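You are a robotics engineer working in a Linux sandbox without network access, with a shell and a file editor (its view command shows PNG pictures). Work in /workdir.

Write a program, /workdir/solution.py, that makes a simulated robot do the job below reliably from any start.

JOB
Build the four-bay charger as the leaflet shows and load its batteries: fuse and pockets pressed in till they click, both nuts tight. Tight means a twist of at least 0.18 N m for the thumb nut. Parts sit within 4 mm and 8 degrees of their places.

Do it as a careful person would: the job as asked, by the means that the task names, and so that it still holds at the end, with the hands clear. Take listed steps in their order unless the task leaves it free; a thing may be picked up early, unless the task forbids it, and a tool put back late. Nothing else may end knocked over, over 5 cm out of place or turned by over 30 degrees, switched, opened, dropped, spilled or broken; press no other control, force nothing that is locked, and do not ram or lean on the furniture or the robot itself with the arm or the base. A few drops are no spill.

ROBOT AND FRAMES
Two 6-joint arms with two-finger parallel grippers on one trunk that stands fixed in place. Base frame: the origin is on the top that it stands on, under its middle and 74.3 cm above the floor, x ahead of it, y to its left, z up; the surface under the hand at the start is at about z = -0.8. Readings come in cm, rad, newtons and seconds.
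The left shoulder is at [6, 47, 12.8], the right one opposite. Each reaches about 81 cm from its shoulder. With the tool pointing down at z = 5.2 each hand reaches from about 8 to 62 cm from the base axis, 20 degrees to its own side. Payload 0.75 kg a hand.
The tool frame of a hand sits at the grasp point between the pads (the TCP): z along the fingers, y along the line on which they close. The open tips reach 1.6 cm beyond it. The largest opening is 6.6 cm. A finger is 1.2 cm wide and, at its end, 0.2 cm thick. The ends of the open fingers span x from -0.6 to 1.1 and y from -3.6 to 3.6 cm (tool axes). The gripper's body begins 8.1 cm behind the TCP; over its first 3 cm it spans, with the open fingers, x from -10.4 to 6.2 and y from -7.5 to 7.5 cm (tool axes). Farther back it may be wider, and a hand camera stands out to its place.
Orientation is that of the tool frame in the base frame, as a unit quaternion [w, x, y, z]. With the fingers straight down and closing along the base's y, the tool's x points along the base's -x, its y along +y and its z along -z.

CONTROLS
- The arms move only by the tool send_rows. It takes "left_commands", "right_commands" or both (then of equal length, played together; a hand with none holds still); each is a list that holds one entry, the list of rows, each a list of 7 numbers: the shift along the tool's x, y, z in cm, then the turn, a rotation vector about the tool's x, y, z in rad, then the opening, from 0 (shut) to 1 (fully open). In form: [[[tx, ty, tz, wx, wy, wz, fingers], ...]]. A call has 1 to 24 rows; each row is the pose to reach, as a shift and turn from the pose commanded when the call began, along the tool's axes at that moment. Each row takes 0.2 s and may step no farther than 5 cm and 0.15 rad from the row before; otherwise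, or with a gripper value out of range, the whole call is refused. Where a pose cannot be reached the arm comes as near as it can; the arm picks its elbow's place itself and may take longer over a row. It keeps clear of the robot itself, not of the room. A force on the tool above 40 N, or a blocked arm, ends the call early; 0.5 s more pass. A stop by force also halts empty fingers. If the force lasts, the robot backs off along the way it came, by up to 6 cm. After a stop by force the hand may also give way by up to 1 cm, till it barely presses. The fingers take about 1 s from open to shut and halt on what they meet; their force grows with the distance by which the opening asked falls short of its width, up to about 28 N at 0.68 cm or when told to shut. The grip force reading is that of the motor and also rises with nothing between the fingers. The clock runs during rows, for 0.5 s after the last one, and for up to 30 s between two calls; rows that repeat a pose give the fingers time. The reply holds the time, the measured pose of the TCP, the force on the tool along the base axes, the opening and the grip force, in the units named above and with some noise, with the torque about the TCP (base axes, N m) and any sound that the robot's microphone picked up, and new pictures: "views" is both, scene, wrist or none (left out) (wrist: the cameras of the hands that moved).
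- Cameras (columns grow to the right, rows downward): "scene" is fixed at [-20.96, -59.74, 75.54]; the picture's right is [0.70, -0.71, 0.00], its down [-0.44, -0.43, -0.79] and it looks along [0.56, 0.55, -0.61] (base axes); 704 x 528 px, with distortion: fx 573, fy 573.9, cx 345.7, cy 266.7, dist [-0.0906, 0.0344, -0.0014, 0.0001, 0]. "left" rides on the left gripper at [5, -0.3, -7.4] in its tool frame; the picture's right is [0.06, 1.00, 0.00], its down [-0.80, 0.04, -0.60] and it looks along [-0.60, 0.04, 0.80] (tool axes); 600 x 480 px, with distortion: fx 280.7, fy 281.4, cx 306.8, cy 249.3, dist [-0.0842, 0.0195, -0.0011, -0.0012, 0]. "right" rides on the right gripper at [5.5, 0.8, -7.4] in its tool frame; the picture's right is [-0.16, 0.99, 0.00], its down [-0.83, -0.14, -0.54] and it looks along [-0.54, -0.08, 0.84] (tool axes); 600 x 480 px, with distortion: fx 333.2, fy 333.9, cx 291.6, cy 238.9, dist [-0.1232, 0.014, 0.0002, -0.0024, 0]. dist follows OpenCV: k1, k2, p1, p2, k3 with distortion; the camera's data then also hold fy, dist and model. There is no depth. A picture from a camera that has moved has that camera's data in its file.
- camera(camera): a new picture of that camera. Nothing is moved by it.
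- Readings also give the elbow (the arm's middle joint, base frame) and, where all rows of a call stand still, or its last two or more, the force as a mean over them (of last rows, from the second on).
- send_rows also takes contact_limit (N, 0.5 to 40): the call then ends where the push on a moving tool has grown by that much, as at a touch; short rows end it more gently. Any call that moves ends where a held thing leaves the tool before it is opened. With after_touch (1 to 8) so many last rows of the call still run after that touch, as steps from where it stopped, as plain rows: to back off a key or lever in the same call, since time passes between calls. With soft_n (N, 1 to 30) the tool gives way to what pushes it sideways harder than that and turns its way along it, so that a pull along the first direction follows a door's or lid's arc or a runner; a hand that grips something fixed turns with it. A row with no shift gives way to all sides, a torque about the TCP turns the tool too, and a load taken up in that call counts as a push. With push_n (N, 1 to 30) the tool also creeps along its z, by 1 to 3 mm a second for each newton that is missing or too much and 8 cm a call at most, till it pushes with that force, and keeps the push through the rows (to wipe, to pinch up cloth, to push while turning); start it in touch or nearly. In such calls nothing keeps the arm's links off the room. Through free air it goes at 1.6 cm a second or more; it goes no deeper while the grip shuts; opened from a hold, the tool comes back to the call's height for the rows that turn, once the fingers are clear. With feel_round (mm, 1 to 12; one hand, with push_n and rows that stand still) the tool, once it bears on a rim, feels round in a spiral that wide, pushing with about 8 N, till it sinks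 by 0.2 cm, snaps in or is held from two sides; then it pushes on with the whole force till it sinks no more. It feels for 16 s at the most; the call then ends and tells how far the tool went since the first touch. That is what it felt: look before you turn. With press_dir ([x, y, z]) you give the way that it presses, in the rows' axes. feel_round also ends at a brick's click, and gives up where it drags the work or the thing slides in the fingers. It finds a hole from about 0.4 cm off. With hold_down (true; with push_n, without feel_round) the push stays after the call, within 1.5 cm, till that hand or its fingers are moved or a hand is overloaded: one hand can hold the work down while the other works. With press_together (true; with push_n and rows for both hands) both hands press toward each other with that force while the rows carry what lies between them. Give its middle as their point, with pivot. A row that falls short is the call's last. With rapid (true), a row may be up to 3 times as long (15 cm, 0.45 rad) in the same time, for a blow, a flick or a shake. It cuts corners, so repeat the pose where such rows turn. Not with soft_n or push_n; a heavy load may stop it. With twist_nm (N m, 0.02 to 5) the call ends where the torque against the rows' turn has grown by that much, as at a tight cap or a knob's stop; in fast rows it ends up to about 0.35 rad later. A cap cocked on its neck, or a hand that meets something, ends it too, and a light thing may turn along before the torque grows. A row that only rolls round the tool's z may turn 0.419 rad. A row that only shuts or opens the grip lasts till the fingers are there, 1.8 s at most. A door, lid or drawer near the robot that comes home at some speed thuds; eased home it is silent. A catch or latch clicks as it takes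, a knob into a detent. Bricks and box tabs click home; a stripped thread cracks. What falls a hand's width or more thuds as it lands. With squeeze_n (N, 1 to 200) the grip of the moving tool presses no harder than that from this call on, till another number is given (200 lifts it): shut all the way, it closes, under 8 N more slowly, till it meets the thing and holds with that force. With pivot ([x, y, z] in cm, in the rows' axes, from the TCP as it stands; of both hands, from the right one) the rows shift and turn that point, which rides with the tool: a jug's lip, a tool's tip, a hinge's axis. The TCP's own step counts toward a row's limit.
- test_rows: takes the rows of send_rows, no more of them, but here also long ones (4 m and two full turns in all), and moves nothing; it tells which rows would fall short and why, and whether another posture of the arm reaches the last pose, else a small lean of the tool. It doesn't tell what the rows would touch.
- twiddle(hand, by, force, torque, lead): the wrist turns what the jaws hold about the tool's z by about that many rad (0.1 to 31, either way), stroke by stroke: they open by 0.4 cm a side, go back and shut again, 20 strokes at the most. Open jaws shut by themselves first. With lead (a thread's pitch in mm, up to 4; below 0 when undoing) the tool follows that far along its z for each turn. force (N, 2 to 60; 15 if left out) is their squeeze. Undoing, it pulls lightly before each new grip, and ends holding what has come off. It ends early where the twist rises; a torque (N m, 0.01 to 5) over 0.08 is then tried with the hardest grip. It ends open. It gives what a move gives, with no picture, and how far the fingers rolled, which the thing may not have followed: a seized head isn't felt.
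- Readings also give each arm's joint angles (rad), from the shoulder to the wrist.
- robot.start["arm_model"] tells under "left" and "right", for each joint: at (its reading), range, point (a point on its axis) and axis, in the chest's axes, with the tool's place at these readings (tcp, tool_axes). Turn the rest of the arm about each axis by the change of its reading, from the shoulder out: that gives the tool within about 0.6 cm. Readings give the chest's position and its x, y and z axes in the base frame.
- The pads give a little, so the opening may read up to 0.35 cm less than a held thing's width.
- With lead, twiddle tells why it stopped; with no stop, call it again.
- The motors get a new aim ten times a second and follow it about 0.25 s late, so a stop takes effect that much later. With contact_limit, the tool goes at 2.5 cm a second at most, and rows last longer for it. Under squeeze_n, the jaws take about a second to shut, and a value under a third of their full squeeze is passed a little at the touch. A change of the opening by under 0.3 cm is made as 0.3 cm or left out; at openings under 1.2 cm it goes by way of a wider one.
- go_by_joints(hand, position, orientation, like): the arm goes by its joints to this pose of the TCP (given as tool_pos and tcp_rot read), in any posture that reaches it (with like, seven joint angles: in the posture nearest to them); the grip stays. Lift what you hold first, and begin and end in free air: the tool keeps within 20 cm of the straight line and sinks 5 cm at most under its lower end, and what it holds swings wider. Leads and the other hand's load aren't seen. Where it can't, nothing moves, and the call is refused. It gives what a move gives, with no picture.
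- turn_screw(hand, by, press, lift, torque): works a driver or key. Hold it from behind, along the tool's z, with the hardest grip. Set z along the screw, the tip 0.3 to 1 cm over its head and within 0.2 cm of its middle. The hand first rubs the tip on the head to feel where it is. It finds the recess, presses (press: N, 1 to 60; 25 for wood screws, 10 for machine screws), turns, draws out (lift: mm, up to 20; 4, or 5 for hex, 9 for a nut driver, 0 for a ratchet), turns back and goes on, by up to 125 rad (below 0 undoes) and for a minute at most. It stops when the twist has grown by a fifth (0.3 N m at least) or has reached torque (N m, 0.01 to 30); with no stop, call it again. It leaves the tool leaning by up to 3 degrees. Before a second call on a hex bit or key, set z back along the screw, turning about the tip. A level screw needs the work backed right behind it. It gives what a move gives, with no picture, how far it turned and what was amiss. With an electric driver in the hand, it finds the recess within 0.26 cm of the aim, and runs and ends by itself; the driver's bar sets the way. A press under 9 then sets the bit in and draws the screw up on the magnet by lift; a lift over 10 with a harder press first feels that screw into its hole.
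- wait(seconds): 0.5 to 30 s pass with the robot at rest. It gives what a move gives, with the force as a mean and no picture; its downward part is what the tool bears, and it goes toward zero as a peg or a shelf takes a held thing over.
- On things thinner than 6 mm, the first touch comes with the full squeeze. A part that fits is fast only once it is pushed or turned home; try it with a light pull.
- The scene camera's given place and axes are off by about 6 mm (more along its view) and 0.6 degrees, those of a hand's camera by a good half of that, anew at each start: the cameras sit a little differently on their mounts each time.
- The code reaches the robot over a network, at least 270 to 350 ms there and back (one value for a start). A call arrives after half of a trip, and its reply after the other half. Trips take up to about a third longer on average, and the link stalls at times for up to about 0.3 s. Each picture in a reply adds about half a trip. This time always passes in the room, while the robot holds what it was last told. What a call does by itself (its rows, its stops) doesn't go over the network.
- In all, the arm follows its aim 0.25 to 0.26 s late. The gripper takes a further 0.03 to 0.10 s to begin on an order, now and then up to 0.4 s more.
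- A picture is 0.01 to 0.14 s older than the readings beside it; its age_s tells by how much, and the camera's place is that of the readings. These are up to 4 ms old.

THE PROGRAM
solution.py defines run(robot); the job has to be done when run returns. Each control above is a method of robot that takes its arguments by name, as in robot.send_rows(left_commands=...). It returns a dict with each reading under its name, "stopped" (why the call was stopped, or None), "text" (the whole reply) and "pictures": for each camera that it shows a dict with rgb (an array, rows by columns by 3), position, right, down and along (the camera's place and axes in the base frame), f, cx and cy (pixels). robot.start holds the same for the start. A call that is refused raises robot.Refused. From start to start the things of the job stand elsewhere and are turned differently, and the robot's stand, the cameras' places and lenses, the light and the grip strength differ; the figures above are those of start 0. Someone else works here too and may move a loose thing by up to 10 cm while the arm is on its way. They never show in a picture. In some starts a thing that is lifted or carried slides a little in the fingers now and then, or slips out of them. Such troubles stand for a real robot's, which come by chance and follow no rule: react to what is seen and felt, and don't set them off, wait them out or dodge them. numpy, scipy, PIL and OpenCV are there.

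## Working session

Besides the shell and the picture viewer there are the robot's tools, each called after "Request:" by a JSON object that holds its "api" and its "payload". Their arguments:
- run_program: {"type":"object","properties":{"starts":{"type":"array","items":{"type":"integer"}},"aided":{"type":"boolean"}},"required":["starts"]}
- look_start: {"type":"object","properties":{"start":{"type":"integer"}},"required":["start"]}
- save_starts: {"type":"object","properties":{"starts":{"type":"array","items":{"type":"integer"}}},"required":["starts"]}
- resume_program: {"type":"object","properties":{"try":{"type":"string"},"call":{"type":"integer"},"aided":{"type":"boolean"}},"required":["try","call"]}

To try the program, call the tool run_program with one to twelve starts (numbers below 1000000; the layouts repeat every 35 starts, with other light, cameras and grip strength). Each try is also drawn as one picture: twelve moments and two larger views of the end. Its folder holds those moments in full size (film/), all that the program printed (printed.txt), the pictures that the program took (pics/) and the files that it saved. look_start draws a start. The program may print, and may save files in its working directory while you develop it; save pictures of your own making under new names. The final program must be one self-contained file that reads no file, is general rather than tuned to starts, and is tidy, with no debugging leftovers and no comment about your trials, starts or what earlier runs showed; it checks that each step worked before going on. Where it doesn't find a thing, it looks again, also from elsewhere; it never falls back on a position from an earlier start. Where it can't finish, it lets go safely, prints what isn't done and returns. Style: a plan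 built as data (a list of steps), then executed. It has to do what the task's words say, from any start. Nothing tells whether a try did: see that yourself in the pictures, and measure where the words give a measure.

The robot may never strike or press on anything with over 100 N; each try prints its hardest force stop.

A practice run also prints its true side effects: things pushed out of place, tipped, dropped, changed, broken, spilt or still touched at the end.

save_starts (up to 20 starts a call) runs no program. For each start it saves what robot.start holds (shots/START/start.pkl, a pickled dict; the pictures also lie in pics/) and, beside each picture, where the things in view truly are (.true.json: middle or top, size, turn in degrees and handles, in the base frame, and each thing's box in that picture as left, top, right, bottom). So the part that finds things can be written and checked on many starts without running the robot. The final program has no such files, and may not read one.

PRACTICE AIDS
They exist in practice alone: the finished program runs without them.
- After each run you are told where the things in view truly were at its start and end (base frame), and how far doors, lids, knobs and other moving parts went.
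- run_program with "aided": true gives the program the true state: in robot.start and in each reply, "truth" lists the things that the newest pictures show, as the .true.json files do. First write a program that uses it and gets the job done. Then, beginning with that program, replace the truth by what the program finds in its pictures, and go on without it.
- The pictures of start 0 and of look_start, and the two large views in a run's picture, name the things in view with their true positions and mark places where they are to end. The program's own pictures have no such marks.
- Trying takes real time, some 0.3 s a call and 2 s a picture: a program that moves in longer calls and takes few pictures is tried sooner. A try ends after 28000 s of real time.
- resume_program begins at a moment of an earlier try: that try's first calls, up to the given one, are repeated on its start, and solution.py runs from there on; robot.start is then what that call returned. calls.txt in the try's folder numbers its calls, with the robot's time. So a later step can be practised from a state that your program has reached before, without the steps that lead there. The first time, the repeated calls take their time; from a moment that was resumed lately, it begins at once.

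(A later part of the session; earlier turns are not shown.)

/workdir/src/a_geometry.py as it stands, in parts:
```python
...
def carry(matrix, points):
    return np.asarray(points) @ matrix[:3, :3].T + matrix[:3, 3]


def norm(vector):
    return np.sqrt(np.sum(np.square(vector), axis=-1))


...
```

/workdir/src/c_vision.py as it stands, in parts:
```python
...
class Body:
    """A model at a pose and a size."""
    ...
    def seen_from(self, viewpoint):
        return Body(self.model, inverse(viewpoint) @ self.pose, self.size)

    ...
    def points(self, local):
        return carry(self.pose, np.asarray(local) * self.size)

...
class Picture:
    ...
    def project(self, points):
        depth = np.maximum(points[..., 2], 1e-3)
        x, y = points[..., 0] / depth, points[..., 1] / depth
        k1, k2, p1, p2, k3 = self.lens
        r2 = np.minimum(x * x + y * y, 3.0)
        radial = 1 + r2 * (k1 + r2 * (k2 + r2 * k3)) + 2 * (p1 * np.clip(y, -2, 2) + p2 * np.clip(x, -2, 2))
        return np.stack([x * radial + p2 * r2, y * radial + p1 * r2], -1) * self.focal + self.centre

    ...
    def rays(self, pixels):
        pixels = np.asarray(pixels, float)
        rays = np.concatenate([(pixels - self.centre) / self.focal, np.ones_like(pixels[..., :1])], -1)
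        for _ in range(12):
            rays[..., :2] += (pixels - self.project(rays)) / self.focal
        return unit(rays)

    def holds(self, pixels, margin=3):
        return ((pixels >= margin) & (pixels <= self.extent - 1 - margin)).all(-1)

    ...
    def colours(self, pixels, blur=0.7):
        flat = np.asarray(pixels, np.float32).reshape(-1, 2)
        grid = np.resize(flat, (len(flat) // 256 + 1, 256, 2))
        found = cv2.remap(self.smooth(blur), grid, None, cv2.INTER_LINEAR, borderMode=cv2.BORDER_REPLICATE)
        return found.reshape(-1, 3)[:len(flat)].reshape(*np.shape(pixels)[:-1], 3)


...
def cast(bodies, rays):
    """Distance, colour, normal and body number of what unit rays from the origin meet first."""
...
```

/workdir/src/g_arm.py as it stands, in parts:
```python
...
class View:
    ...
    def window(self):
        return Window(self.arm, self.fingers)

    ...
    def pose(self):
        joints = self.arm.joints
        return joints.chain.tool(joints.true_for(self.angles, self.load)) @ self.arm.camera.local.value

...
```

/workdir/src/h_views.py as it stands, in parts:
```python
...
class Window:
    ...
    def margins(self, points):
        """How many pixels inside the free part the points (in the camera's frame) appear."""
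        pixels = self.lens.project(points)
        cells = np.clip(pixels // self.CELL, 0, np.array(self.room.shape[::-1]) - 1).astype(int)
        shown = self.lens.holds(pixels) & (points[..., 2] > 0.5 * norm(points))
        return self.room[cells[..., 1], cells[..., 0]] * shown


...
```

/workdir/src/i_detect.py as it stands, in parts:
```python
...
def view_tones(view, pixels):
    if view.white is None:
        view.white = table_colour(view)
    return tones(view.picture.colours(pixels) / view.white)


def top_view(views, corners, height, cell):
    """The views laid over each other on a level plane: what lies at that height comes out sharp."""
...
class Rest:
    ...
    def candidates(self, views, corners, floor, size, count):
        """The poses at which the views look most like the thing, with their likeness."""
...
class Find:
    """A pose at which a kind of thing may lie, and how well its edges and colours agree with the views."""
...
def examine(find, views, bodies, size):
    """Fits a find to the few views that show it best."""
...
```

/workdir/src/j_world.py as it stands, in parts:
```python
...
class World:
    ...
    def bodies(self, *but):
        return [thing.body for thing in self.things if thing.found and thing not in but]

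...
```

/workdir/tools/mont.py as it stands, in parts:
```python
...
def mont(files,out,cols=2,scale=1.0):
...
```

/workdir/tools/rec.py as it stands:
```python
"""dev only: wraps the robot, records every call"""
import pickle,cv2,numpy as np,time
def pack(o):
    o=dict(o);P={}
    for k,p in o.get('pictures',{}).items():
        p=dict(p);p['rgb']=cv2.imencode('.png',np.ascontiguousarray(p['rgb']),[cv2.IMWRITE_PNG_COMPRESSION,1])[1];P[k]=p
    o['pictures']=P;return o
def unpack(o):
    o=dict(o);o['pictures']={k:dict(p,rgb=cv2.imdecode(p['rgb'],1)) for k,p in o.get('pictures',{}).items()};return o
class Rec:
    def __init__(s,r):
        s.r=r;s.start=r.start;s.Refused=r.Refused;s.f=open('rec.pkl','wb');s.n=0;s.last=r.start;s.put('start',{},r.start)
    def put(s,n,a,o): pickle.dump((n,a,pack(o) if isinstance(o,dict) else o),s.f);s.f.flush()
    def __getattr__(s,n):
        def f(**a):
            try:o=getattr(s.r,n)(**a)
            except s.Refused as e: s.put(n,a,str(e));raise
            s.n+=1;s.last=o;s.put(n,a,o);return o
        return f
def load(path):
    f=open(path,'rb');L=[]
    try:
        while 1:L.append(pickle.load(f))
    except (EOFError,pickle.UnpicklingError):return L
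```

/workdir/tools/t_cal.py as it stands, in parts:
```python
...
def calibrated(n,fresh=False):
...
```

```bash
cd /workdir && cat src/h_views.py src/i_detect.py src/j_world.py; cat solution.py
```

```text
# --------------------------------------------------------------------------
# Choosing where to look from
# --------------------------------------------------------------------------

def frames_along(directions, rolls):
    """Rotation matrices whose z axes are the given directions."""
    across = unit(np.cross(Y + 1e-6, directions))
    return np.stack([across, np.cross(directions, across), directions], -1) @ spins(2, rolls)


class Window:
    """The part of a hand camera's picture that its fingers leave free."""

    CELL = 6

    def __init__(self, arm, blockers):
        self.lens = arm.lens
        columns, rows = np.meshgrid(*(np.arange(self.CELL / 2, side, self.CELL) for side in self.lens.extent))
        self.rays = self.lens.rays(np.stack([columns, rows], -1))
        free = cast(blockers, self.rays.reshape(-1, 3))[3].reshape(rows.shape) < 0
        self.room = ndimage.distance_transform_edt(np.pad(free, 1))[1:-1, 1:-1].astype(np.float32) * self.CELL

    def margins(self, points):
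        """How many pixels inside the free part the points (in the camera's frame) appear."""
        pixels = self.lens.project(points)
        cells = np.clip(pixels // self.CELL, 0, np.array(self.room.shape[::-1]) - 1).astype(int)
        shown = self.lens.holds(pixels) & (points[..., 2] > 0.5 * norm(points))
        return self.room[cells[..., 1], cells[..., 0]] * shown


def viewpoints(arm, window, targets, distances, slant, clutter, count=1500):
    """Random joint angles, clear of the clutter, at which the camera has one of the targets in view."""
    random = arm.rig.random
    rays = random.choice(window.rays[window.room > 0.5 * window.room.max()], count)
    tilt, bearing = slant * np.sqrt(random.random(count)), random.uniform(0, 2 * math.pi, count)
    away = np.stack([np.sin(tilt) * np.cos(bearing), np.sin(tilt) * np.sin(bearing), np.cos(tilt)], 1)
    cameras = np.tile(np.eye(4), (count, 1, 1))
    cameras[:, :3, :3] = (frames_along(-away, random.uniform(0, 2 * math.pi, count))
                          @ np.swapaxes(frames_along(rays, np.zeros(count)), 1, 2))
    cameras[:, :3, 3] = random.choice(targets, count) + away * random.uniform(*distances, (count, 1))
    angles = arm.chain.solve(cameras @ inverse(arm.camera.local.value))
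    angles = angles[(arm.chain.room(angles) > 0.15) & (np.abs(angles[:, 3]) < 1.5)]
    return angles[arm.gaps(angles, clutter) > 2.5]


def in_cameras(arm, angles, points):
    """The camera's places at the joint angles, and the points in its frames there."""
    cameras = arm.chain.tool(angles) @ arm.camera.local.value
    return cameras[:, :3, 3], (points - cameras[:, None, :3, 3]) @ cameras[:, :3, :3]


def shortest_round(start, stops):
    """The stops in an order that keeps the way short."""
    way = [start, *stops]
    for _ in range(3):
        for first, last in itertools.combinations(range(1, len(way)), 2):
            other = way[:first] + way[first:last + 1][::-1] + way[last + 1:]
            way = min(way, other, key=lambda order: stride(np.array(order[:-1]), np.array(order[1:])).sum())
    return way[1:]


def covering_views(arm, window, points, distances, clutter, count):
    """Joint angles from which the points are seen from near by and from several sides."""
    angles = viewpoints(arm, window, points, distances, 40 * DEG, clutter, 2500)
    eyes, seen = in_cameras(arm, angles, points)
    sides = unit(eyes[:, None] - points)
    worth = (window.margins(seen) > 20) * np.minimum(distances[0] * 1.2 / norm(seen), 1) ** 2 * sides[..., 2] ** 2
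    novelty, covered, chosen = np.ones_like(worth), np.zeros(len(points)), []
    for _ in range(min(count, len(angles))):
        best = np.argmax((worth * novelty) @ 0.4 ** covered)
        covered += worth[best] * novelty[best]
        novelty = np.where(worth[best] > 0.3, np.minimum(novelty, norm(sides - sides[best]) / 0.5), novelty)
        chosen.append(angles[best])
    return shortest_round(arm.joints.true, chosen)


# --------------------------------------------------------------------------
# Finding things in a set of views
# --------------------------------------------------------------------------

BENCH = np.array([[-6.0, -60.0], [72.0, 70.0]])    # corners of the area that the arms can work in


def tones(colours):
    """Lightness and two hues of colours given as multiples of the table's."""
    red, green, blue = np.moveaxis(colours, -1, 0)
    light = (red + green + blue) / 3
    return np.stack([1.6 * (light - 1) / (light + 1), 2 * (red - green) / (light + 0.3),
                     (red + green - 2 * blue) / (light + 0.3)], -1).astype(np.float32)


def table_colour(view):
    """The commonest colour where the view shows the bench."""
    rays = view.window.rays[view.window.room > 0]
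    eye, down = view.pose[:3, 3], rays @ view.pose[:3, :3].T
    spots = eye[:2] + down[:, :2] * eye[2] / np.maximum(-down[:, 2:], 1e-3)
    inside = ((spots > (8, -55)) & (spots < (55, 55))).all(1)
    colours = view.picture.colours(view.picture.project(rays[inside] if inside.sum() > 200 else rays))
    light = colours.mean(1)
    return np.median(colours[light >= 0.6 * np.percentile(light, 85)], axis=0) + 1


def view_tones(view, pixels):
    if view.white is None:
        view.white = table_colour(view)
    return tones(view.picture.colours(pixels) / view.white)


def top_view(views, corners, height, cell):
    """The views laid over each other on a level plane: what lies at that height comes out sharp."""
    xs, ys = (np.arange(low, high, cell, dtype=np.float32) for low, high in np.transpose(corners))
    points = np.stack([*np.meshgrid(xs, ys), np.full((len(ys), len(xs)), height, np.float32)], -1)
    total, weights = np.zeros(points.shape, np.float32), np.full(points.shape[:2], 1e-4, np.float32)
    for view in views:
        seen = carry(inverse(view.pose).astype(np.float32), points)
        far = norm(seen)
        steep = (view.pose[2, 3] - height) / far
        near = (steep > 0.55) & (seen[..., 2] > 0.55 * far)
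        weight = np.minimum(view.window.margins(seen[near]) / 20, 1) ** 2 * (25 * steep[near] / far[near]) ** 2
        total[near] += weight[:, None] * view_tones(view, view.picture.project(seen[near]))
        weights[near] += weight
    shown = (ndimage.find_objects((weights > 1e-3).astype(int)) or [np.s_[:1, :1]])[0]
    return points[shown], total[shown] / weights[shown][..., None]


class Rest:
    """One way in which a kind of thing can lie on a level floor, with its look from above."""

    def __init__(self, kind, turn=(0, 0, 0), floor=0.0, focus=None, cell=0.25):
        self.kind, self.cell = kind, cell
        corners = kind.model.corners @ rot(turn).T
        low, high = corners.min(0), corners.max(0)
        self.pose = pose([*-(low + high)[:2] / 2, floor - low[2]], rot(turn))
        self.half = (high - low)[:2] / 2
        self.focus = floor + (high[2] - low[2] if focus is None else focus)
        upright = abs(self.pose[2, 2]) > 0.9
        period = 2 * math.pi / (len(kind.twins) if upright else 1)
        count = 1 if upright and kind.round else int(period * max(norm(self.half) / cell / 2.5, 4))
        self.yaws = np.arange(count) * period / count

    def pattern(self):
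        """What `top_view` shows of the thing (three layers), and where that counts (the fourth)."""
        reach = int((norm(self.half) + 1) / self.cell)
        steps = (np.arange(4 * reach + 2) / 2 - reach - 0.25) * self.cell
        points = np.stack([*np.meshgrid(steps, steps), np.full((len(steps),) * 2, self.focus)], -1)
        layers = []
        for bearing in np.arange(8) * math.pi / 4:
            eye = rot(Z * bearing) @ (35, 0, 60)
            colours = cast([Body(self.kind.model, shifted(self.pose, -eye))], unit(points - eye).reshape(-1, 3))[1]
            layers.append(tones(colours / TABLE).reshape(points.shape))
        counts = (np.abs(points[..., :2]) < self.half + 0.8).all(-1)
        return cv2.resize(np.dstack([np.mean(layers, 0), counts]), None, fx=0.5, fy=0.5, interpolation=cv2.INTER_AREA)

    def candidates(self, views, corners, floor, size, count):
        """The poses at which the views look most like the thing, with their likeness."""
        points, picture = top_view(views, corners, floor + self.focus * size, self.cell * size)
        light, power = picture[..., 0].copy(), (picture ** 2).sum(2)
        side, scores = len(self.pattern), []
        layers = [k for k in range(3) if np.ptp(self.pattern[..., k]) > 0.1]
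        for yaw in self.yaws:
            spun = cv2.warpAffine(self.pattern, cv2.getRotationMatrix2D((side // 2,) * 2, -yaw / DEG, 1), (side, side))
            wanted, weight = spun[..., :3], spun[..., 3] / spun[..., 3].sum()
            wanted[..., 0] -= (wanted[..., 0] * weight).sum()
            common = sum(cv2.filter2D(picture[..., k], -1, wanted[..., k] * weight) for k in layers)
            found = cv2.filter2D(power, -1, weight) - cv2.filter2D(light, -1, weight) ** 2
            own = ((wanted ** 2).sum(2) * weight).sum()
            scores.append(common / np.sqrt(own * (np.abs(found) + 0.1 * own)))
        best, yaws = np.max(scores, 0), self.yaws[np.argmax(scores, 0)]
        peaks = np.argwhere(best == ndimage.maximum_filter(best, 7))
        peaks = peaks[np.argsort(-best[tuple(peaks.T)])[:count]]
        local = pose(self.pose[:3, 3] * size, self.pose[:3, :3])
        return [(float(best[i, j]), pose([*points[i, j, :2], floor], rot(Z * yaws[i, j])) @ local) for i, j in peaks]


QUARTER = math.pi / 2
USUAL_RESTS = {
    CHASSIS: Rest(CHASSIS, focus=1.1, cell=0.5), COVER: Rest(COVER, focus=COVER_TOP, cell=0.5),
    PACK_RACK: Rest(PACK_RACK, focus=RACK_FLOOR, cell=0.4), CARD_RACK: Rest(CARD_RACK, focus=RACK_FLOOR, cell=0.4),
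    PACK: Rest(PACK, floor=RACK_FLOOR, focus=6.7), CARD: Rest(CARD, floor=RACK_FLOOR, focus=3.6),
    SUPPLY: Rest(SUPPLY, cell=0.2), POCKET: Rest(POCKET, QUARTER * X, focus=1.5), FAN: Rest(FAN, focus=3.0),
    CAPACITOR: Rest(CAPACITOR), FUSE: Rest(FUSE, QUARTER * Y), NUT: Rest(NUT, cell=0.2), HOLDER: Rest(HOLDER, focus=1.0),
}


def nearby(body, bodies):
    """Those of the bodies (all in a camera's frame) that overlap the first one in the picture."""
    def extent(one):
        return math.asin(min(one.radius / norm(one.middle), 1)) + 2 * (one.radius > norm(one.middle))
    return [other for other in bodies if angle(body.middle, other.middle) < extent(body) + extent(other)]


def colour_match(view, body, others):
    """How well (0 to 1) the picture has the body's colours, and what share of the body it shows."""
    pixels = view.picture.project(body.points(body.model.corners))
    pixels = np.stack(np.meshgrid(*np.linspace(pixels.min(0), pixels.max(0), 30).T), -1).reshape(-1, 2)
    rays = view.picture.rays(pixels)
    far, colours, _, owner = cast([body], rays)
    shown = (owner == 0) & view.picture.holds(pixels) & (cast(others, rays)[0] > far)
    if not shown.any():
        return 0.0, 0.0
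    wanted, found = tones(colours[shown] / TABLE), view_tones(view, pixels[shown])
    hue = norm(wanted[:, 1:])
    misses = ((wanted - found)[:, 0] / 0.45) ** 2 + (norm((wanted - found)[:, 1:]) / (0.12 + 0.45 * hue)) ** 2
    return float(np.average(np.exp(-0.5 * misses), weights=0.2 + hue)), shown.sum() / (owner == 0).sum()


@dataclass
class Find:
    """A pose at which a kind of thing may lie, and how well its edges and colours agree with the views."""
    kind: Kind
    pose: np.ndarray
    likeness: float
    edges: float = 0.0
    colours: float = 0.0
    witnesses: int = 0


def examine(find, views, bodies, size):
    """Fits a find to the few views that show it best."""
    model, ranked = find.kind.model, []
    for view in views:
        body = Body(model, find.pose, size).seen_from(view.pose)
        if view.window.margins(body.middle) > 0:
            others = view.fingers + nearby(body, [other.seen_from(view.pose) for other in bodies])
            share = colour_match(view, body, others)[1]
            if share > 0.35:
                ranked.append((share / norm(body.middle), view, others))
    ranked = sorted(ranked, key=lambda entry: -entry[0])[:4]
    level = adjoint(pose(turn=find.pose[:3, :3].T))
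    doubt = level @ spread((0.3, 0.3, 0.06), (0.5, 0.5, min(25 / model.radius, 8))) @ level.T
    slack = spread(0.07, 0.15)
    for _, view, others in ranked:
        guess = Body(model, find.pose, size).seen_from(view.pose)
        result = fit(view.picture, guess, np.pad(doubt + slack, (0, 1)), others, 200)
        if result.match > 0.35:
            information, gradient = result.told(guess, np.pad(slack, (0, 1)))
            doubt = np.linalg.inv(np.linalg.inv(doubt) + information[:6, :6])
            find.pose = find.pose @ nudge(doubt @ gradient[:6])
            doubt *= 2
    marks = []
    for _, view, others in ranked:
        result = fit(view.picture, Body(model, find.pose, size).seen_from(view.pose), np.pad(slack / 3, (0, 1)), others, 200)
        marks.append((result.match, colour_match(view, result.body, others)[0]))
    find.witnesses, (find.edges, find.colours) = len(marks), np.mean(marks or [(0, 0)], 0)
    return find


# --------------------------------------------------------------------------
# The things on the bench
# --------------------------------------------------------------------------

class Thing:
    def __init__(self, kind, belief):
        self.kind, self.belief, self.found = kind, belief, False
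        self.frame = Frame(belief, belief.table, np.eye(4), np.zeros((6, 6)))

    @property
    def pose(self):
        return self.frame.pose

    @property
    def body(self):
        return Body(self.kind.model, self.pose, self.belief.size)

    @property
    def boxes(self):
        return boxes_at(self.pose, self.kind.middles * self.belief.size, self.kind.halves * self.belief.size)


class World:
    KIT = {CHASSIS: 1, COVER: 1, PACK: 4, PACK_RACK: 1, CARD: 4, CARD_RACK: 1, SUPPLY: 1, POCKET: 4, FAN: 1,
           CAPACITOR: 1, FUSE: 1, NUT: 2, HOLDER: 1}

    def __init__(self, rig):
        self.rig, self.belief = rig, rig.belief
        self.things = [Thing(kind, self.belief) for kind, count in self.KIT.items() for _ in range(count)]
        self.chassis, self.cover = self.things[:2]

    @property
    def floor(self):
        return self.belief.table.pose[2, 3]

    def bodies(self, *but):
        return [thing.body for thing in self.things if thing.found and thing not in but]

    def sight(self, view, thing, least=0.5, fewest=25):
        """Fits a thing to a view; the filter learns from the fit if it is good.  Returns the fit or None."""
        belief, arm = self.belief, view.arm
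        relative, jacobian = belief.relation(arm.camera, thing.frame)
        jacobian = np.vstack([jacobian, np.eye(1, Belief.ROOM)])
        guess, radius = Body(thing.kind.model, relative, belief.size), thing.kind.model.radius
        others = view.fingers + nearby(guess, [body.seen_from(arm.camera.pose) for body in self.bodies(thing)])
        slack = np.diag([0.012] * 3 + [0.012 / radius] * 3 + [0.025 / radius]) ** 2
        result = fit(view.picture, guess, 2 * jacobian @ belief.covariance @ jacobian.T + slack, others)
        if result.match < least or result.points < fewest:
            return None
        belief.learn(jacobian, *result.told(guess, slack))
        return result

    def calibrate(self, views):
        """Learns the errors of the arms from those of the views that show the chassis."""
        stands = [(arm.joints.read, arm.joints.load) for arm in self.rig.arms]
        corners = self.chassis.body.points(CHASSIS.middles)
        shares = [np.mean(view.window.margins(carry(inverse(view.pose), corners)) > 0) for view in views]
        waiting, used = [views[k] for k in np.argsort(shares)[::-1] if shares[k] > 0.4], []
        for view in waiting * 2:
            view.arm.stand(view.angles, view.load)
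            if view not in used and self.sight(view, self.chassis, 0.58, 150):
                used.append(view)
        for arm, stand in zip(self.rig.arms, stands):
            arm.stand(*stand)
        return used

    def spot_chassis(self, views):
        """Finds the chassis before the arms are calibrated, in one view at a time."""
        middle = np.array([[28.0, y, 0.0] for y in (-10, 0, 10, 20)])
        for view in sorted(views, key=lambda one: -one.window.margins(carry(inverse(one.pose), middle)).sum()):
            for likeness, where in USUAL_RESTS[CHASSIS].candidates([view], BENCH, self.floor, self.belief.size, 1):
                guess = Body(CHASSIS.model, where, self.belief.size).seen_from(view.pose)
                if likeness > 0.45 and fit(view.picture, guess, np.pad(spread(1.2, 3), (0, 1)), view.fingers).match > 0.6:
                    self.chassis.frame.put(self.belief.table, where, spread((2, 2, 0), (0, 0, 4)))
                    self.chassis.found = True
                    return
        raise Trouble("the chassis is not to be seen")


import os;os.environ['OMP_NUM_THREADS']='1'
import sys;sys.path.insert(0,'/workdir/tools')
from dev import *
from rec import Rec
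def run(robot):
    rig=Rig(Rec(robot))
    fixed=[upright_boxes(np.eye(4),TRUNK+[(80,0,60,300,0,34),(90,0,50,300,0,200),(35,-90,70,56,0,24)])]+[upright_boxes(pose(a.chain.shoulder*(1,1,0)),ARM_FOOT) for a in rig.arms]
    def clutter(a): return Clutter(fixed+[ball_boxes(rig.other(a).balls())],10)
    def park(a):
        sg=np.sign(a.chain.shoulder[1]);a.travel(np.array([-.1*sg,-.5,1.8,0,1.5,0]),clutter(a))
    for a in rig.arms: park(a)
    T=[t for t in robot.start['truth'] if t['name']=='charger chassis'][0]
    for a in rig.arms:
        sg=np.sign(a.chain.shoulder[1]);t0=time.process_time()
        pts=np.array([(x,y*sg,2) for x in range(0,66,4) for y in range(-6,62 if sg>0 else 54,4) if not(x<15 and y>37)],float)
        w=Window(a,a.fingers_seen(a.width))
        Q=covering_views(a,w,pts,(25,40),clutter(a),14);print('plan',time.process_time()-t0)
        for q in Q: a.travel(q,clutter(a));a.look()
        pts=carry(pose([*T['centre'][:2],0],rot(Z*T['yaw']*DEG)),CHASSIS.middles)
        for q in covering_views(a,w,pts,(22,40),clutter(a),5): a.travel(q,clutter(a));a.look()
        park(a)
    o=rig.call('camera',camera='scene');print(o.keys(),o['text'][:200],time.process_time())
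```

```bash
cd /workdir && cat tools/dev.py tools/rec.py tools/sv.py tools/t_cal.py tools/fake.py tools/mont.py; ls runs/009_start0 runs/009_start0/pics | head -30; df -h /workdir
```

```text
import glob,os,sys,pickle,time,json
sys.path.insert(0,'/workdir/tools')
for _f in sorted(glob.glob('/workdir/src/*.py')):
    exec(compile(open(_f).read(),_f,'exec'),globals())
from mont import mont
np.set_printoptions(linewidth=200,suppress=True,precision=2)
def overlay(pic,bodies,others=(),zoom=2,crop=True,size=None):
    O=[Outline(pic,b,[x for x in bodies if x is not b]+list(others),1500) for b in bodies]
    P=np.concatenate([o.pixel for o in O]+[np.zeros((0,2))])
    lo,hi=np.zeros(2,int),pic.extent
    if crop and len(P):
        lo=np.maximum(P.min(0)-18,0).astype(int);hi=np.minimum(P.max(0)+18,pic.extent).astype(int)
    if size: zoom=min(size/(hi-lo).max(),8)
    im=pic.raw[lo[1]:hi[1],lo[0]:hi[0],::-1]
    im=(255*(im/255.)**0.7).astype(np.uint8)
    im=cv2.resize(im,None,fx=zoom,fy=zoom,interpolation=cv2.INTER_CUBIC)
    for o in O:
        for p,c in zip(o.pixel,o.clear):
            q=((p-lo+.5)*zoom-.5)
            cv2.circle(im,(int(q[0]*16),int(q[1]*16)),10 if zoom>2.5 else 2,(0,0,255) if c else (0,255,0),-1,cv2.LINE_AA,4)
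    return im
def bundle(builder,P,free,views,rounds=4,cov=None,prior=0.15,verbose=True):
    """views: list of dict(pic,body,others[,guess,cov]); refines shape parameters P"""
    P0=dict(P)
    for r in range(rounds):
        M=Model(builder(P))
        D=[]
        for k in free:
            Q=dict(P);Q[k]+=1e-3
            D.append((np.concatenate([s.corners for s in builder(Q)])-M.corners)*1e3)
        D=np.array(D)
        H=np.eye(len(free))/prior**2;g=np.array([P0[k]-P[k] for k in free])/prior**2;ms=[]
        w=[2.5,1.8,1.2,1.0,.8,.8,.8,.8][r]
        for v in views:
            b=v.get('guess',v['body']);b=Body(M,b.pose,b.size);C=v.get('cov',cov)
            f=fit(v['pic'],b,C,v.get('others',()));v['body']=f.body;v['match']=f.match;ms.append(f.match)
            o=Outline(v['pic'],f.body,v.get('others',()),1200)
            if len(o)<8: continue
            off,st=o.peaks(v['pic'],5);sup=st*np.exp(-.5*(off/w)**2);bi=sup.argmax(1);rows=np.arange(len(o))
            W=sup[rows,bi]*o.worth/(0.35+0.1*np.bincount(o.edge)[o.edge]);res=off[rows,bi]
            e=M.edge_ends[o.edge]
            dP=D[:,e[:,0]]*(1-o.share[:,None])+D[:,e[:,1]]*o.share[:,None]
            Jp=np.einsum('knj,nj->nk',dP,o.pull[:,:3])*f.body.size
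            J=o.pull;Ci=np.linalg.inv(C+1e-10*np.eye(7));A=np.linalg.inv((J.T*W)@J+Ci);B=(Jp.T*W)@J
            d=np.r_[between(f.body.pose,b.pose),b.size-f.body.size]
            H+=(Jp.T*W)@Jp-B@A@B.T;g+=Jp.T@(W*res)-B@A@(J.T@(W*res)+Ci@d)
        d=np.linalg.solve(H,g)
        for k,x in zip(free,d):P[k]+=x
        if verbose:print('round',r,'match %.3f'%np.mean(ms),'step %.3f'%np.abs(d).max())
    sd=np.sqrt(np.diag(np.linalg.inv(H)))
    print(', '.join('%s=%.3f(%d)'%(k,P[k],round(s*1000)) for k,s in zip(free,sd)))
    return P
"""dev only: wraps the robot, records every call"""
import pickle,cv2,numpy as np,time
def pack(o):
    o=dict(o);P={}
    for k,p in o.get('pictures',{}).items():
        p=dict(p);p['rgb']=cv2.imencode('.png',np.ascontiguousarray(p['rgb']),[cv2.IMWRITE_PNG_COMPRESSION,1])[1];P[k]=p
    o['pictures']=P;return o
def unpack(o):
    o=dict(o);o['pictures']={k:dict(p,rgb=cv2.imdecode(p['rgb'],1)) for k,p in o.get('pictures',{}).items()};return o
class Rec:
    def __init__(s,r):
        s.r=r;s.start=r.start;s.Refused=r.Refused;s.f=open('rec.pkl','wb');s.n=0;s.last=r.start;s.put('start',{},r.start)
    def put(s,n,a,o): pickle.dump((n,a,pack(o) if isinstance(o,dict) else o),s.f);s.f.flush()
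    def __getattr__(s,n):
        def f(**a):
            try:o=getattr(s.r,n)(**a)
            except s.Refused as e: s.put(n,a,str(e));raise
            s.n+=1;s.last=o;s.put(n,a,o);return o
        return f
def load(path):
    f=open(path,'rb');L=[]
    try:
        while 1:L.append(pickle.load(f))
    except (EOFError,pickle.UnpicklingError):return L
from dev import *
import rec
class Still:
    def __init__(s,st):s.start=st
def survey(n):
    L=rec.load(sorted(glob.glob(f'/workdir/runs/0[01][019]_start{n}/rec.pkl'))[0])
    rig=Rig(Still(rec.unpack(L[0][2])));V=[];T={}
    for name,a,o in L:
        if not isinstance(o,dict):continue
        for t in o.get('truth',[]):T[tuple(t['centre'])]=t
        if name=='camera' and a['camera']!='scene':
            arm=rig.arms[a['camera']=='right'];V.append(View(Picture(rec.unpack(o)['pictures'][arm.side]),arm,arm.joints.read,arm.width,0.))
        elif 'left_joint angles' in o:
            for arm in rig.arms:arm.read(o)
    return rig,V,list(T.values())
if __name__=='__main__':
  for n in map(int,sys.argv[1:]):
    rig,V,T=survey(n);c=[t for t in T if t['name']=='charger chassis'][0];t0=time.time()
    out=[]
    for v in V[:14]+V[19:33]:
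        s,P=USUAL_RESTS[CHASSIS].candidates([v],BENCH,-.6,1.,1)[0]
        out.append((s,norm(P[:2,3]-c['centre'][:2]),(math.atan2(P[1,0],P[0,0])/DEG-c['yaw']+180)%360-180,v.arm.side[0]))
    out.sort(reverse=True);print(n,'%.1fs'%(time.time()-t0),' '.join('%s%.2f/%.0f/%.0f'%(o[3],*o[:3]) for o in out[:14]))
from sv import *
def calibrated(n,fresh=False):
    rig,V,T=survey(n);W=World(rig);B=rig.belief;f=f'/workdir/tmp/B{n}.pkl'
    if os.path.exists(f) and not fresh:
        vals,C=pickle.load(open(f,'rb'));k=B.unknowns[len(vals)-1].index.stop;B.covariance[:k,:k]=C[:k,:k]
        for u,v in zip(B.unknowns,vals):u.value=v
        W.chassis.found=True;return W,V,T
    t0=time.time();W.spot_chassis(V[:14]+V[19:33]);t1=time.time();C0=B.covariance.copy()
    U=W.calibrate(V);n1=len(U);B.covariance=C0*.3;U=W.calibrate(V)
    c=[t for t in T if t['name']=='charger chassis'][0]
    print(n,'%.0f+%.0fs'%(t1-t0,time.time()-t1),n1,[sum(v.arm is a for v in U) for a in rig.arms],'size %.3f %.3f'%(B.size,sum(c['size'][:2])/36),W.chassis.pose[:3,3]-[*c['centre'][:2],c['foot_top_z'][0]],*[np.r_[a.joints.offset.value/DEG,between(a.mount,a.camera.local.value)[:3]].round(1) for a in rig.arms])
    pickle.dump(([u.value for u in B.unknowns[:11]],B.covariance),open(f,'wb'));return W,V,T
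if __name__=='__main__':
    for n in map(int,sys.argv[1:]):calibrated(n,True)
"""kinematic stand-in for the robot: catches coding errors before a real try"""
from dev import *
class Fake:
    class Refused(Exception):pass
    def __init__(s,n):
        s.start=pickle.load(open(f'/workdir/shots/{n}/start.pkl','rb'));s.o=dict(s.start,stopped=None,text='')
        s.start['truth']=json.load(open(glob.glob(f'/workdir/shots/{n}/pics/*scene.true.json')[0]))['things']
        s.ch={k:Chain(s.start['arm_model'][k],np.array([0,0,12.8])) for k in('left','right')}
        s.T={k:c.tool(np.array(s.o[k+'_joint angles'])[Chain.MOVING]*c.signs) for k,c in s.ch.items()};s.rows=0;s.calls=0
    def set(s,k,T):
        s.T[k]=T;s.o[k+'_joint angles']=np.insert(s.ch[k].solve(T)*s.ch[k].signs,2,0);s.calls+=1;return dict(s.o,pictures={})
    def go_by_joints(s,hand,position,orientation,like=None): return s.set(hand,pose(position,Rotation.from_quat(np.roll(orientation,-1)).as_matrix()))
    def send_rows(s,**a):
        k='left' if 'left_commands' in a else 'right';R=a[k+'_commands'][0];P=[np.eye(4)]+[nudge(np.array(r)) for r in R];s.rows+=len(R)
        for p,q in zip(P,P[1:]):
            d=between(p,q);assert norm(d[:3])<5 and norm(d[3:])<.15,d
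        s.o[k+'_grip_width']=R[-1][6]*6.6
        return s.set(k,s.T[k]@P[-1])
    def camera(s,camera): return dict(s.o)
if __name__=='__main__':
    import runpy;os.chdir('/workdir/tmp');f=Fake(int(sys.argv[1]));runpy.run_path('/workdir/solution.py')['run'](f);print(f.calls,f.rows)
import sys,cv2,numpy as np
def mont(files,out,cols=2,scale=1.0):
    ims=[cv2.imread(f) if isinstance(f,str) else f for f in files]
    ims=[cv2.resize(i,None,fx=scale,fy=scale,interpolation=cv2.INTER_CUBIC if scale>1 else cv2.INTER_AREA) for i in ims]
    h=max(i.shape[0] for i in ims);w=max(i.shape[1] for i in ims)
    rows=(len(ims)+cols-1)//cols
    M=np.zeros((rows*h,cols*w,3),np.uint8)
    for k,i in enumerate(ims):
        M[k//cols*h:k//cols*h+i.shape[0],k%cols*w:k%cols*w+i.shape[1]]=i
        if isinstance(files[k],str): cv2.putText(M,'/'.join(files[k].split('/')[-3:]).replace('/pics',''),(k%cols*w+3,k//cols*h+12),0,0.4,(0,255,255),1)
    cv2.imwrite(out,M)
if __name__=='__main__':
    mont(sys.argv[4:],sys.argv[1],int(sys.argv[2]),float(sys.argv[3]))
runs/009_start0:
calls.txt
film
film.png
pics
printed.txt
rec.pkl
solution.py

runs/009_start0/pics:
000_left.json
000_left.png
000_right.json
000_right.png
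000_scene.json
000_scene.png
006_left.json
006_left.png
008_left.json
008_left.png
011_left.json
011_left.png
015_left.json
015_left.png
017_left.json
017_left.png
020_left.json
020_left.png
023_left.json
023_left.png
Filesystem      Size  Used Avail Use% Mounted on
/dev/vda        252G  3.2G   78G   4% /
```

View /workdir/start0/pics/000_scene.png

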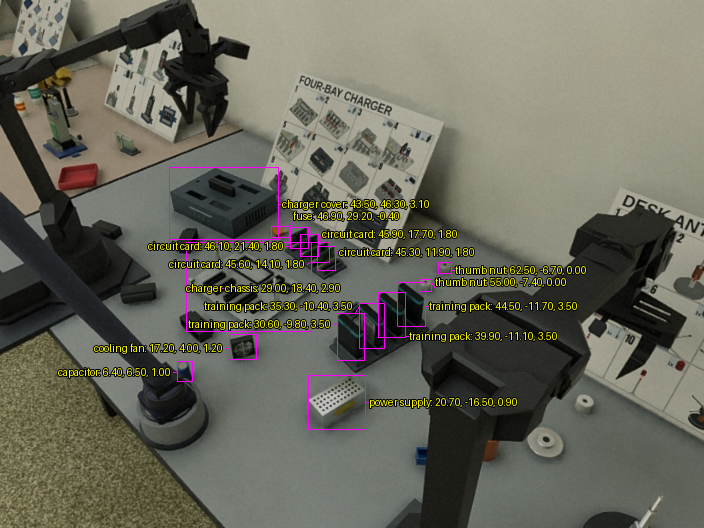

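```bash
cd /workdir && cat > tools/t_det.py <<'E'
from t_cal import *
NAMES={'cover':'charger cover','card':'circuit card','power supply':'power supply','fan':'cooling fan','capacitor':'capacitor','fuse':'fuse','nut':'thumb nut','pack':'training pack','pocket':'battery pocket','fuse holder':'fuse holder'}
def nearest(T,kind,P,size):
    m=carry(P,kind.model.middle*size);c=[t for t in T if t['name']==NAMES.get(kind.name)]
    if not c:return None,99
    t=min(c,key=lambda t:norm(m[:2]-t['centre'][:2]));return t,norm(m[:2]-t['centre'][:2])
if __name__=='__main__':
  for n in map(int,sys.argv[1:]):
    W,V,T=calibrated(n);B=W.belief
    print('== layout',n,{k:sum(t['name']==k for t in T) for k in NAMES.values()})
    for kind,count in W.KIT.items():
        if kind is CHASSIS:continue
        t0=time.time();C=USUAL_RESTS[kind].candidates(V,BENCH,W.floor,B.size,count+3);t1=time.time();s=''
        for l,P in C:
            f=examine(Find(kind,P,l),V,W.bodies(),B.size);t,d=nearest(T,kind,f.pose,B.size)
            s+=' |%s %.2f e%.2f c%.2f w%d (%.0f,%.0f)'%('T' if d<1.5 else '-',l,f.edges,f.colours,f.witnesses,*f.pose[:2,3])
        print('%-12s %.1f+%.1fs'%(kind.name,t1-t0,time.time()-t1),s)
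E
export OMP_NUM_THREADS=1; (python tools/t_det.py 0 > tmp/o1 2>&1 & python tools/t_det.py 1 > tmp/o2 2>&1; wait); cat tmp/o1 tmp/o2
```

```text
== layout 0 {'charger cover': 1, 'circuit card': 4, 'power supply': 1, 'cooling fan': 1, 'capacitor': 1, 'fuse': 1, 'thumb nut': 2, 'training pack': 4, 'battery pocket': 0, 'fuse holder': 0}
cover        1.1+0.9s  |T 0.70 e0.70 c0.87 w4 (44,46) |- 0.55 e0.12 c0.70 w4 (39,47) |- 0.46 e0.10 c0.42 w4 (37,-10) |- 0.36 e0.08 c0.39 w4 (44,14)
pack         1.5+1.0s  |T 0.72 e0.44 c0.59 w4 (31,-10) |T 0.71 e0.62 c0.59 w4 (45,-11) |T 0.62 e0.40 c0.61 w4 (35,-10) |- 0.62 e0.10 c0.21 w4 (65,32) |- 0.56 e0.15 c0.31 w4 (47,51) |- 0.56 e0.06 c0.29 w4 (19,59) |- 0.55 e0.05 c0.49 w3 (-0,-53)
pack rack    0.6+0.7s  |- 0.73 e0.52 c0.57 w4 (38,-11) |- 0.57 e0.14 c0.79 w4 (46,39) |- 0.53 e0.15 c0.77 w4 (43,54) |- 0.53 e0.23 c0.55 w4 (46,16)
card         0.9+0.9s  |T 0.64 e0.46 c0.43 w4 (45,12) |T 0.61 e0.21 c0.32 w4 (45,13) |T 0.60 e0.55 c0.41 w4 (46,18) |T 0.60 e0.47 c0.43 w4 (46,22) |- 0.53 e0.17 c0.31 w4 (44,20) |- 0.48 e0.23 c0.22 w4 (45,-12) |- 0.46 e0.11 c0.20 w4 (45,-10)
card rack    0.5+0.7s  |- 0.66 e0.66 c0.61 w4 (46,16) |- 0.62 e0.32 c0.44 w4 (40,-12) |- 0.59 e0.31 c0.47 w4 (37,-11) |- 0.56 e0.17 c0.77 w4 (44,38)
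power supply 2.3+0.7s  |- 0.42 e0.16 c0.39 w4 (57,29) |- 0.40 e0.08 c0.56 w4 (72,2) |- 0.38 e0.11 c0.59 w4 (33,13) |- 0.36 e0.09 c0.44 w4 (15,15)
pocket       1.4+1.1s  |- 0.74 e0.29 c0.45 w4 (57,28) |- 0.73 e0.44 c0.58 w4 (13,15) |- 0.65 e0.49 c0.57 w4 (20,59) |- 0.64 e0.54 c0.56 w4 (11,30) |- 0.63 e0.51 c0.64 w4 (30,39) |- 0.62 e0.24 c0.58 w4 (47,-13) |- 0.62 e0.07 c0.87 w4 (2,57)
fan          0.8+0.6s  |T 0.79 e0.61 c0.57 w4 (17,4) |- 0.75 e0.30 c0.41 w4 (26,24) |- 0.73 e0.41 c0.42 w4 (25,21) |- 0.73 e0.30 c0.36 w4 (27,14)
capacitor    0.7+0.4s  |- 0.76 e0.17 c0.60 w4 (23,-34) |- 0.60 e0.01 c0.26 w4 (43,39) |- 0.59 e0.01 c0.26 w4 (42,53) |- 0.59 e0.02 c0.25 w4 (39,38)
fuse         1.5+0.4s  |T 0.93 e0.71 c0.86 w4 (49,29) |T 0.93 e0.52 c0.88 w4 (44,30) |- 0.83 e0.27 c0.57 w4 (42,-34) |- 0.82 e0.26 c0.60 w4 (38,-37)
nut          1.0+0.5s  |- 0.56 e0.68 c0.49 w4 (50,-46) |T 0.46 e0.79 c0.50 w4 (55,-7) |T 0.45 e0.77 c0.47 w4 (63,-6) |- 0.39 e0.39 c0.53 w4 (39,-45) |- 0.26 e0.05 c0.88 w4 (18,65)
fuse holder  1.0+0.7s  |- 0.80 e0.71 c0.88 w4 (39,-2) |- 0.72 e0.28 c0.54 w4 (26,12) |- 0.71 e0.29 c0.68 w4 (14,31) |- 0.69 e0.30 c0.60 w4 (17,4)
== layout 1 {'charger cover': 1, 'circuit card': 4, 'power supply': 1, 'cooling fan': 1, 'capacitor': 1, 'fuse': 1, 'thumb nut': 2, 'training pack': 4, 'battery pocket': 2, 'fuse holder': 0}
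cover        1.1+0.8s  |T 0.66 e0.73 c0.82 w4 (39,40) |- 0.60 e0.16 c0.70 w4 (38,35) |- 0.49 e0.06 c0.68 w4 (40,45) |- 0.43 e0.09 c0.41 w4 (37,-26)
pack         1.4+1.0s  |T 0.70 e0.67 c0.60 w4 (46,-27) |T 0.68 e0.54 c0.66 w4 (31,-25) |T 0.63 e0.39 c0.57 w4 (36,-26) |- 0.62 e0.26 c0.32 w4 (35,46) |T 0.61 e0.48 c0.56 w4 (41,-26) |- 0.58 e0.25 c0.33 w4 (43,46) |- 0.56 e0.04 c0.58 w4 (7,49)
pack rack    0.5+0.6s  |- 0.70 e0.60 c0.57 w4 (38,-26) |- 0.52 e0.11 c0.77 w4 (42,35) |- 0.52 e0.19 c0.75 w4 (44,40) |- 0.51 e0.29 c0.55 w4 (-4,-0)
card         0.9+1.3s  |T 0.62 e0.64 c0.44 w4 (47,5) |T 0.60 e0.61 c0.38 w4 (45,16) |T 0.60 e0.60 c0.44 w4 (46,8) |T 0.58 e0.60 c0.42 w4 (46,12) |- 0.55 e0.15 c0.30 w4 (45,6) |- 0.53 e0.18 c0.28 w4 (44,14) |- 0.51 e0.17 c0.30 w4 (44,10)
card rack    0.4+0.6s  |- 0.65 e0.72 c0.64 w4 (46,10) |- 0.64 e0.37 c0.51 w4 (40,-27) |- 0.58 e0.36 c0.51 w4 (36,-26) |- 0.53 e0.30 c0.53 w4 (-5,0)
power supply 2.2+0.6s  |T 0.54 e0.74 c0.66 w4 (51,-36) |T 0.52 e0.80 c0.65 w4 (51,-36) |- 0.42 e0.10 c0.46 w4 (32,66) |- 0.41 e0.12 c0.41 w4 (37,20)
pocket       1.3+1.2s  |T 0.76 e0.61 c0.71 w4 (37,21) |- 0.75 e0.46 c0.54 w4 (4,29) |- 0.74 e0.31 c0.64 w4 (15,4) |- 0.74 e0.23 c0.52 w4 (53,10) |T 0.73 e0.40 c0.59 w4 (17,24) |- 0.64 e0.33 c0.52 w4 (53,-7) |- 0.62 e0.34 c0.47 w4 (53,-4)
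fan          0.8+0.7s  |T 0.75 e0.77 c0.67 w4 (26,-17) |- 0.67 e0.19 c0.38 w4 (28,7) |- 0.67 e0.31 c0.45 w4 (29,5) |- 0.66 e0.24 c0.32 w4 (31,-4)
capacitor    0.6+0.4s  |- 0.77 e0.22 c0.62 w4 (32,-43) |- 0.76 e0.18 c0.64 w4 (32,-45) |T 0.71 e0.78 c0.60 w4 (15,-18) |- 0.61 e0.03 c0.25 w4 (31,41)
fuse         1.4+0.4s  |T 0.88 e0.73 c0.67 w4 (13,-6) |- 0.88 e0.58 c0.66 w4 (11,-10) |- 0.78 e0.23 c0.49 w4 (41,-49) |- 0.78 e0.26 c0.49 w4 (46,-48)
nut          0.9+0.4s  |- 0.63 e0.76 c0.61 w4 (52,-56) |T 0.56 e0.86 c0.58 w4 (57,-18) |T 0.54 e0.87 c0.58 w4 (55,-22) |- 0.43 e0.51 c0.51 w4 (34,-54) |- 0.40 e0.39 c0.06 w2 (-4,69)
fuse holder  0.9+0.8s  |- 0.78 e0.73 c0.85 w4 (43,-18) |- 0.74 e0.14 c0.42 w4 (31,-5) |- 0.69 e0.49 c0.51 w4 (26,-18) |- 0.67 e0.24 c0.57 w4 (28,8)
```

```bash
cd /workdir && cat > tools/t_top.py <<'E'
from t_cal import *
def untone(t):
    l=(1.6+t[...,0])/(1.6-t[...,0]);a=t[...,1]*(l+.3)/2;b=t[...,2]*(l+.3)
    B=(3*l-b)/3;R=(3*l-B+a)/2;G=R-a
    return np.clip(np.stack([B,G,R],-1)*165,0,255).astype(np.uint8)
if __name__=='__main__':
  n=int(sys.argv[1]);W,V,T=calibrated(n);ims=[]
  for h in map(float,sys.argv[2:]):
    p,im=top_view(V,BENCH,W.floor+h,.1);ims.append(np.ascontiguousarray(untone(im).transpose(1,0,2)[::-1,::-1]))
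  mont(ims,'/workdir/tmp/a.png',1)
E
export OMP_NUM_THREADS=1; python tools/t_top.py 0 3.4
```

```text
(no output)
```

View /workdir/tmp/a.png

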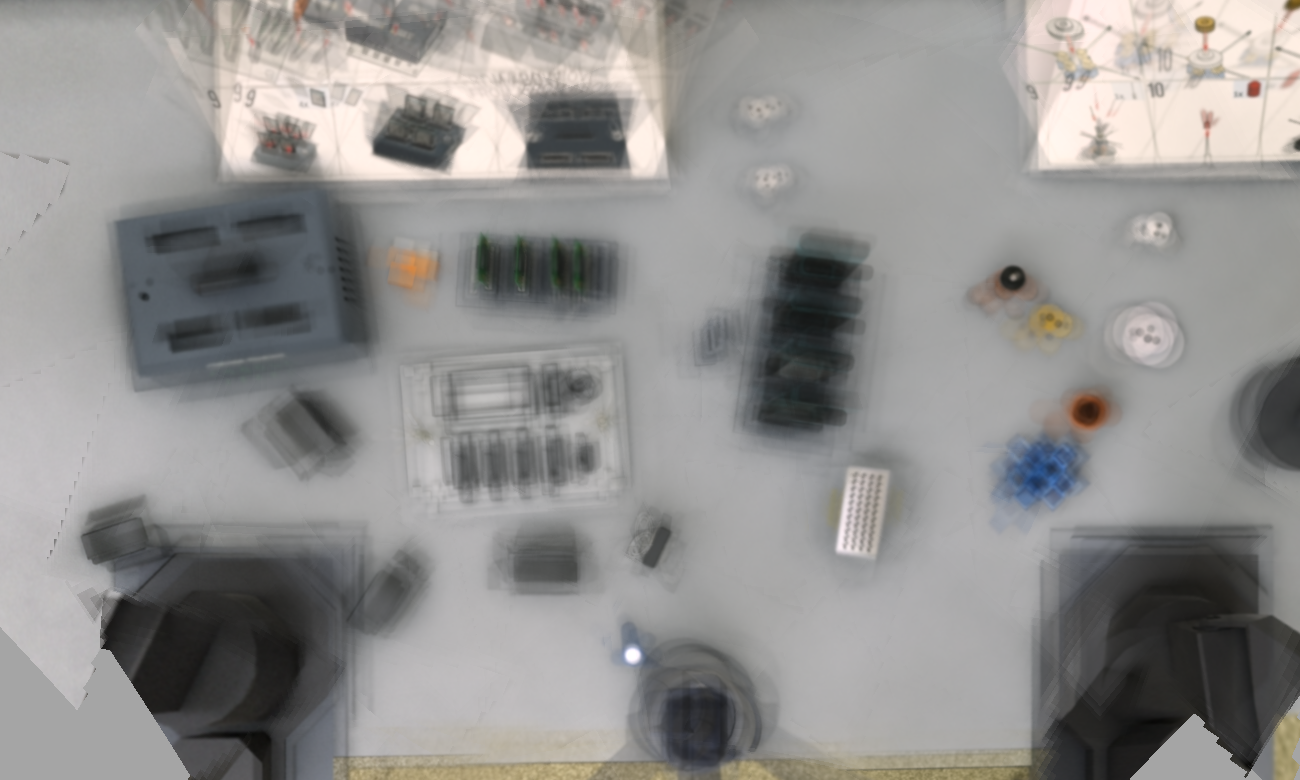

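```bash
cd /workdir && cat > tools/t_col.py <<'E'
from t_det import *
from collections import defaultdict
S=defaultdict(list)
for n in range(12):
    W,V,T=calibrated(n);B=W.belief
    c=[t for t in T if t['name']=='charger chassis'][0];off=W.chassis.pose[:2,3]-c['centre'][:2]
    for kind in (COVER,CARD,SUPPLY,FAN,CAPACITOR,FUSE,NUT,PACK,POCKET,HOLDER):
        for t in [t for t in T if t['name']==NAMES[kind.name]][:1]:
            m=np.array(t['centre'][:2])+off;R=USUAL_RESTS[kind]
            C=R.candidates(V,[m-R.half.max()-2.5,m+R.half.max()+2.5],W.floor,B.size,3)
            if kind in(SUPPLY,CAPACITOR):C=[(0,pose([*m,W.floor],rot(Z*t['yaw']*DEG)))]+C
            F=[examine(Find(kind,P,l),V,W.bodies(),B.size) for l,P in C];f=max(F,key=lambda f:f.edges)
            if f.edges<.45:print(n,kind.name,'bad %.2f'%f.edges,m,f.witnesses);continue
            A=defaultdict(list)
            for v in V:
                b=Body(kind.model,f.pose,B.size).seen_from(v.pose)
                if v.window.margins(b.middle)<20 or norm(b.middle)>45:continue
                px=v.picture.project(b.points(b.model.corners));px=np.stack(np.meshgrid(*np.linspace(px.min(0),px.max(0),40).T),-1).reshape(-1,2);px=px[v.picture.holds(px)]
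                far,col,nor,own=cast([b]+v.fingers,v.picture.rays(px));view_tones(v,px[:1]);got=v.picture.colours(px)/v.white*165;up=(nor@v.pose[:3,:3].T)[:,2]>.5
                for cc,u,g in zip(col[own==0],up[own==0],got[own==0]):A[(kind.name,tuple(cc.astype(int).tolist()),bool(u))].append(g)
            for k,g in A.items():S[k].append(np.median(g,0))
for k in sorted(S):print(k,len(S[k]),np.mean(S[k],0).round(),np.std(S[k],0).round())
E
export OMP_NUM_THREADS=1; time python tools/t_col.py
```

```text
0 pack bad 0.43 [30.69 -9.58] 4
1 pocket bad 0.39 [19.32 22.84] 4
6 fuse bad 0.30 [48.05  0.46] 4
6 pack bad 0.37 [17.75 -6.44] 4
8 pack bad 0.38 [ 34.08 -36.4 ] 4
9 pack bad 0.44 [ 21.92 -34.81] 4
('capacitor', (45, 80, 145), False) 12 [ 48.  66. 100.] [6. 6. 9.]
('capacitor', (45, 80, 145), True) 12 [111. 121. 145.] [14. 14. 15.]
('capacitor', (215, 215, 215), False) 12 [128. 136. 158.] [32. 30. 31.]
('capacitor', (215, 215, 215), True) 12 [184. 178. 174.] [31. 29. 37.]
('card', (35, 95, 45), False) 12 [45. 60. 41.] [4. 5. 4.]
('card', (35, 95, 45), True) 12 [53. 78. 59.] [5. 7. 6.]
('card', (38, 38, 38), False) 12 [30. 33. 28.] [4. 4. 4.]
('card', (38, 38, 38), True) 12 [45. 57. 47.] [5. 5. 5.]
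('card', (185, 180, 155), False) 12 [61. 63. 59.] [7. 6. 7.]
('card', (185, 180, 155), True) 12 [85. 85. 75.] [8. 8. 8.]
('cover', (38, 38, 38), False) 12 [27. 29. 28.] [7. 6. 6.]
('cover', (38, 38, 38), True) 12 [54. 56. 53.] [6. 5. 5.]
('cover', (75, 84, 92), False) 12 [54. 60. 62.] [ 9. 10. 11.]
('cover', (75, 84, 92), True) 12 [79. 86. 92.] [7. 7. 7.]
('fan', (38, 38, 38), False) 12 [60. 60. 57.] [7. 7. 6.]
('fan', (38, 38, 38), True) 12 [63. 65. 63.] [9. 9. 9.]
('fuse', (170, 170, 162), False) 11 [139. 134. 128.] [13. 12. 12.]
('fuse', (170, 170, 162), True) 11 [180. 167. 155.] [20. 20. 22.]
('fuse', (235, 130, 30), False) 11 [138.  88.  50.] [8. 5. 7.]
('fuse', (235, 130, 30), True) 11 [218. 126.  50.] [21.  9. 13.]
('nut', (38, 38, 38), False) 11 [131. 126. 122.] [31. 30. 34.]
('nut', (38, 38, 38), True) 12 [105. 101.  95.] [19. 18. 18.]
('nut', (215, 215, 215), False) 12 [135. 136. 135.] [12. 12. 12.]
('nut', (215, 215, 215), True) 12 [196. 188. 185.] [21. 20. 22.]
('pack', (38, 38, 38), False) 8 [36. 41. 39.] [5. 6. 6.]
('pack', (38, 38, 38), True) 8 [33. 36. 32.] [3. 3. 3.]
('pack', (40, 140, 135), False) 8 [42. 82. 81.] [ 5. 10. 11.]
('pack', (40, 140, 135), True) 8 [47. 76. 75.] [ 6. 10.  8.]
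('pack', (115, 115, 110), False) 8 [64. 66. 64.] [44. 43. 41.]
('pack', (115, 115, 110), True) 7 [53. 71. 69.] [29. 32. 32.]
('pocket', (38, 38, 38), False) 3 [44. 46. 44.] [1. 1. 2.]
('pocket', (38, 38, 38), True) 3 [62. 64. 61.] [1. 2. 4.]
('power supply', (38, 38, 38), False) 12 [132. 128. 123.] [25. 24. 29.]
('power supply', (38, 38, 38), True) 12 [117. 113. 108.] [23. 23. 25.]
('power supply', (170, 170, 162), False) 12 [119. 121. 116.] [11. 11. 11.]
('power supply', (170, 170, 162), True) 12 [169. 165. 160.] [19. 19. 22.]
('power supply', (190, 160, 50), False) 12 [128. 114.  54.] [21. 18.  9.]
('power supply', (190, 160, 50), True) 9 [127. 118.  82.] [25. 24. 24.]
real	1m0.911s
user	1m0.783s
sys	0m0.332s
```

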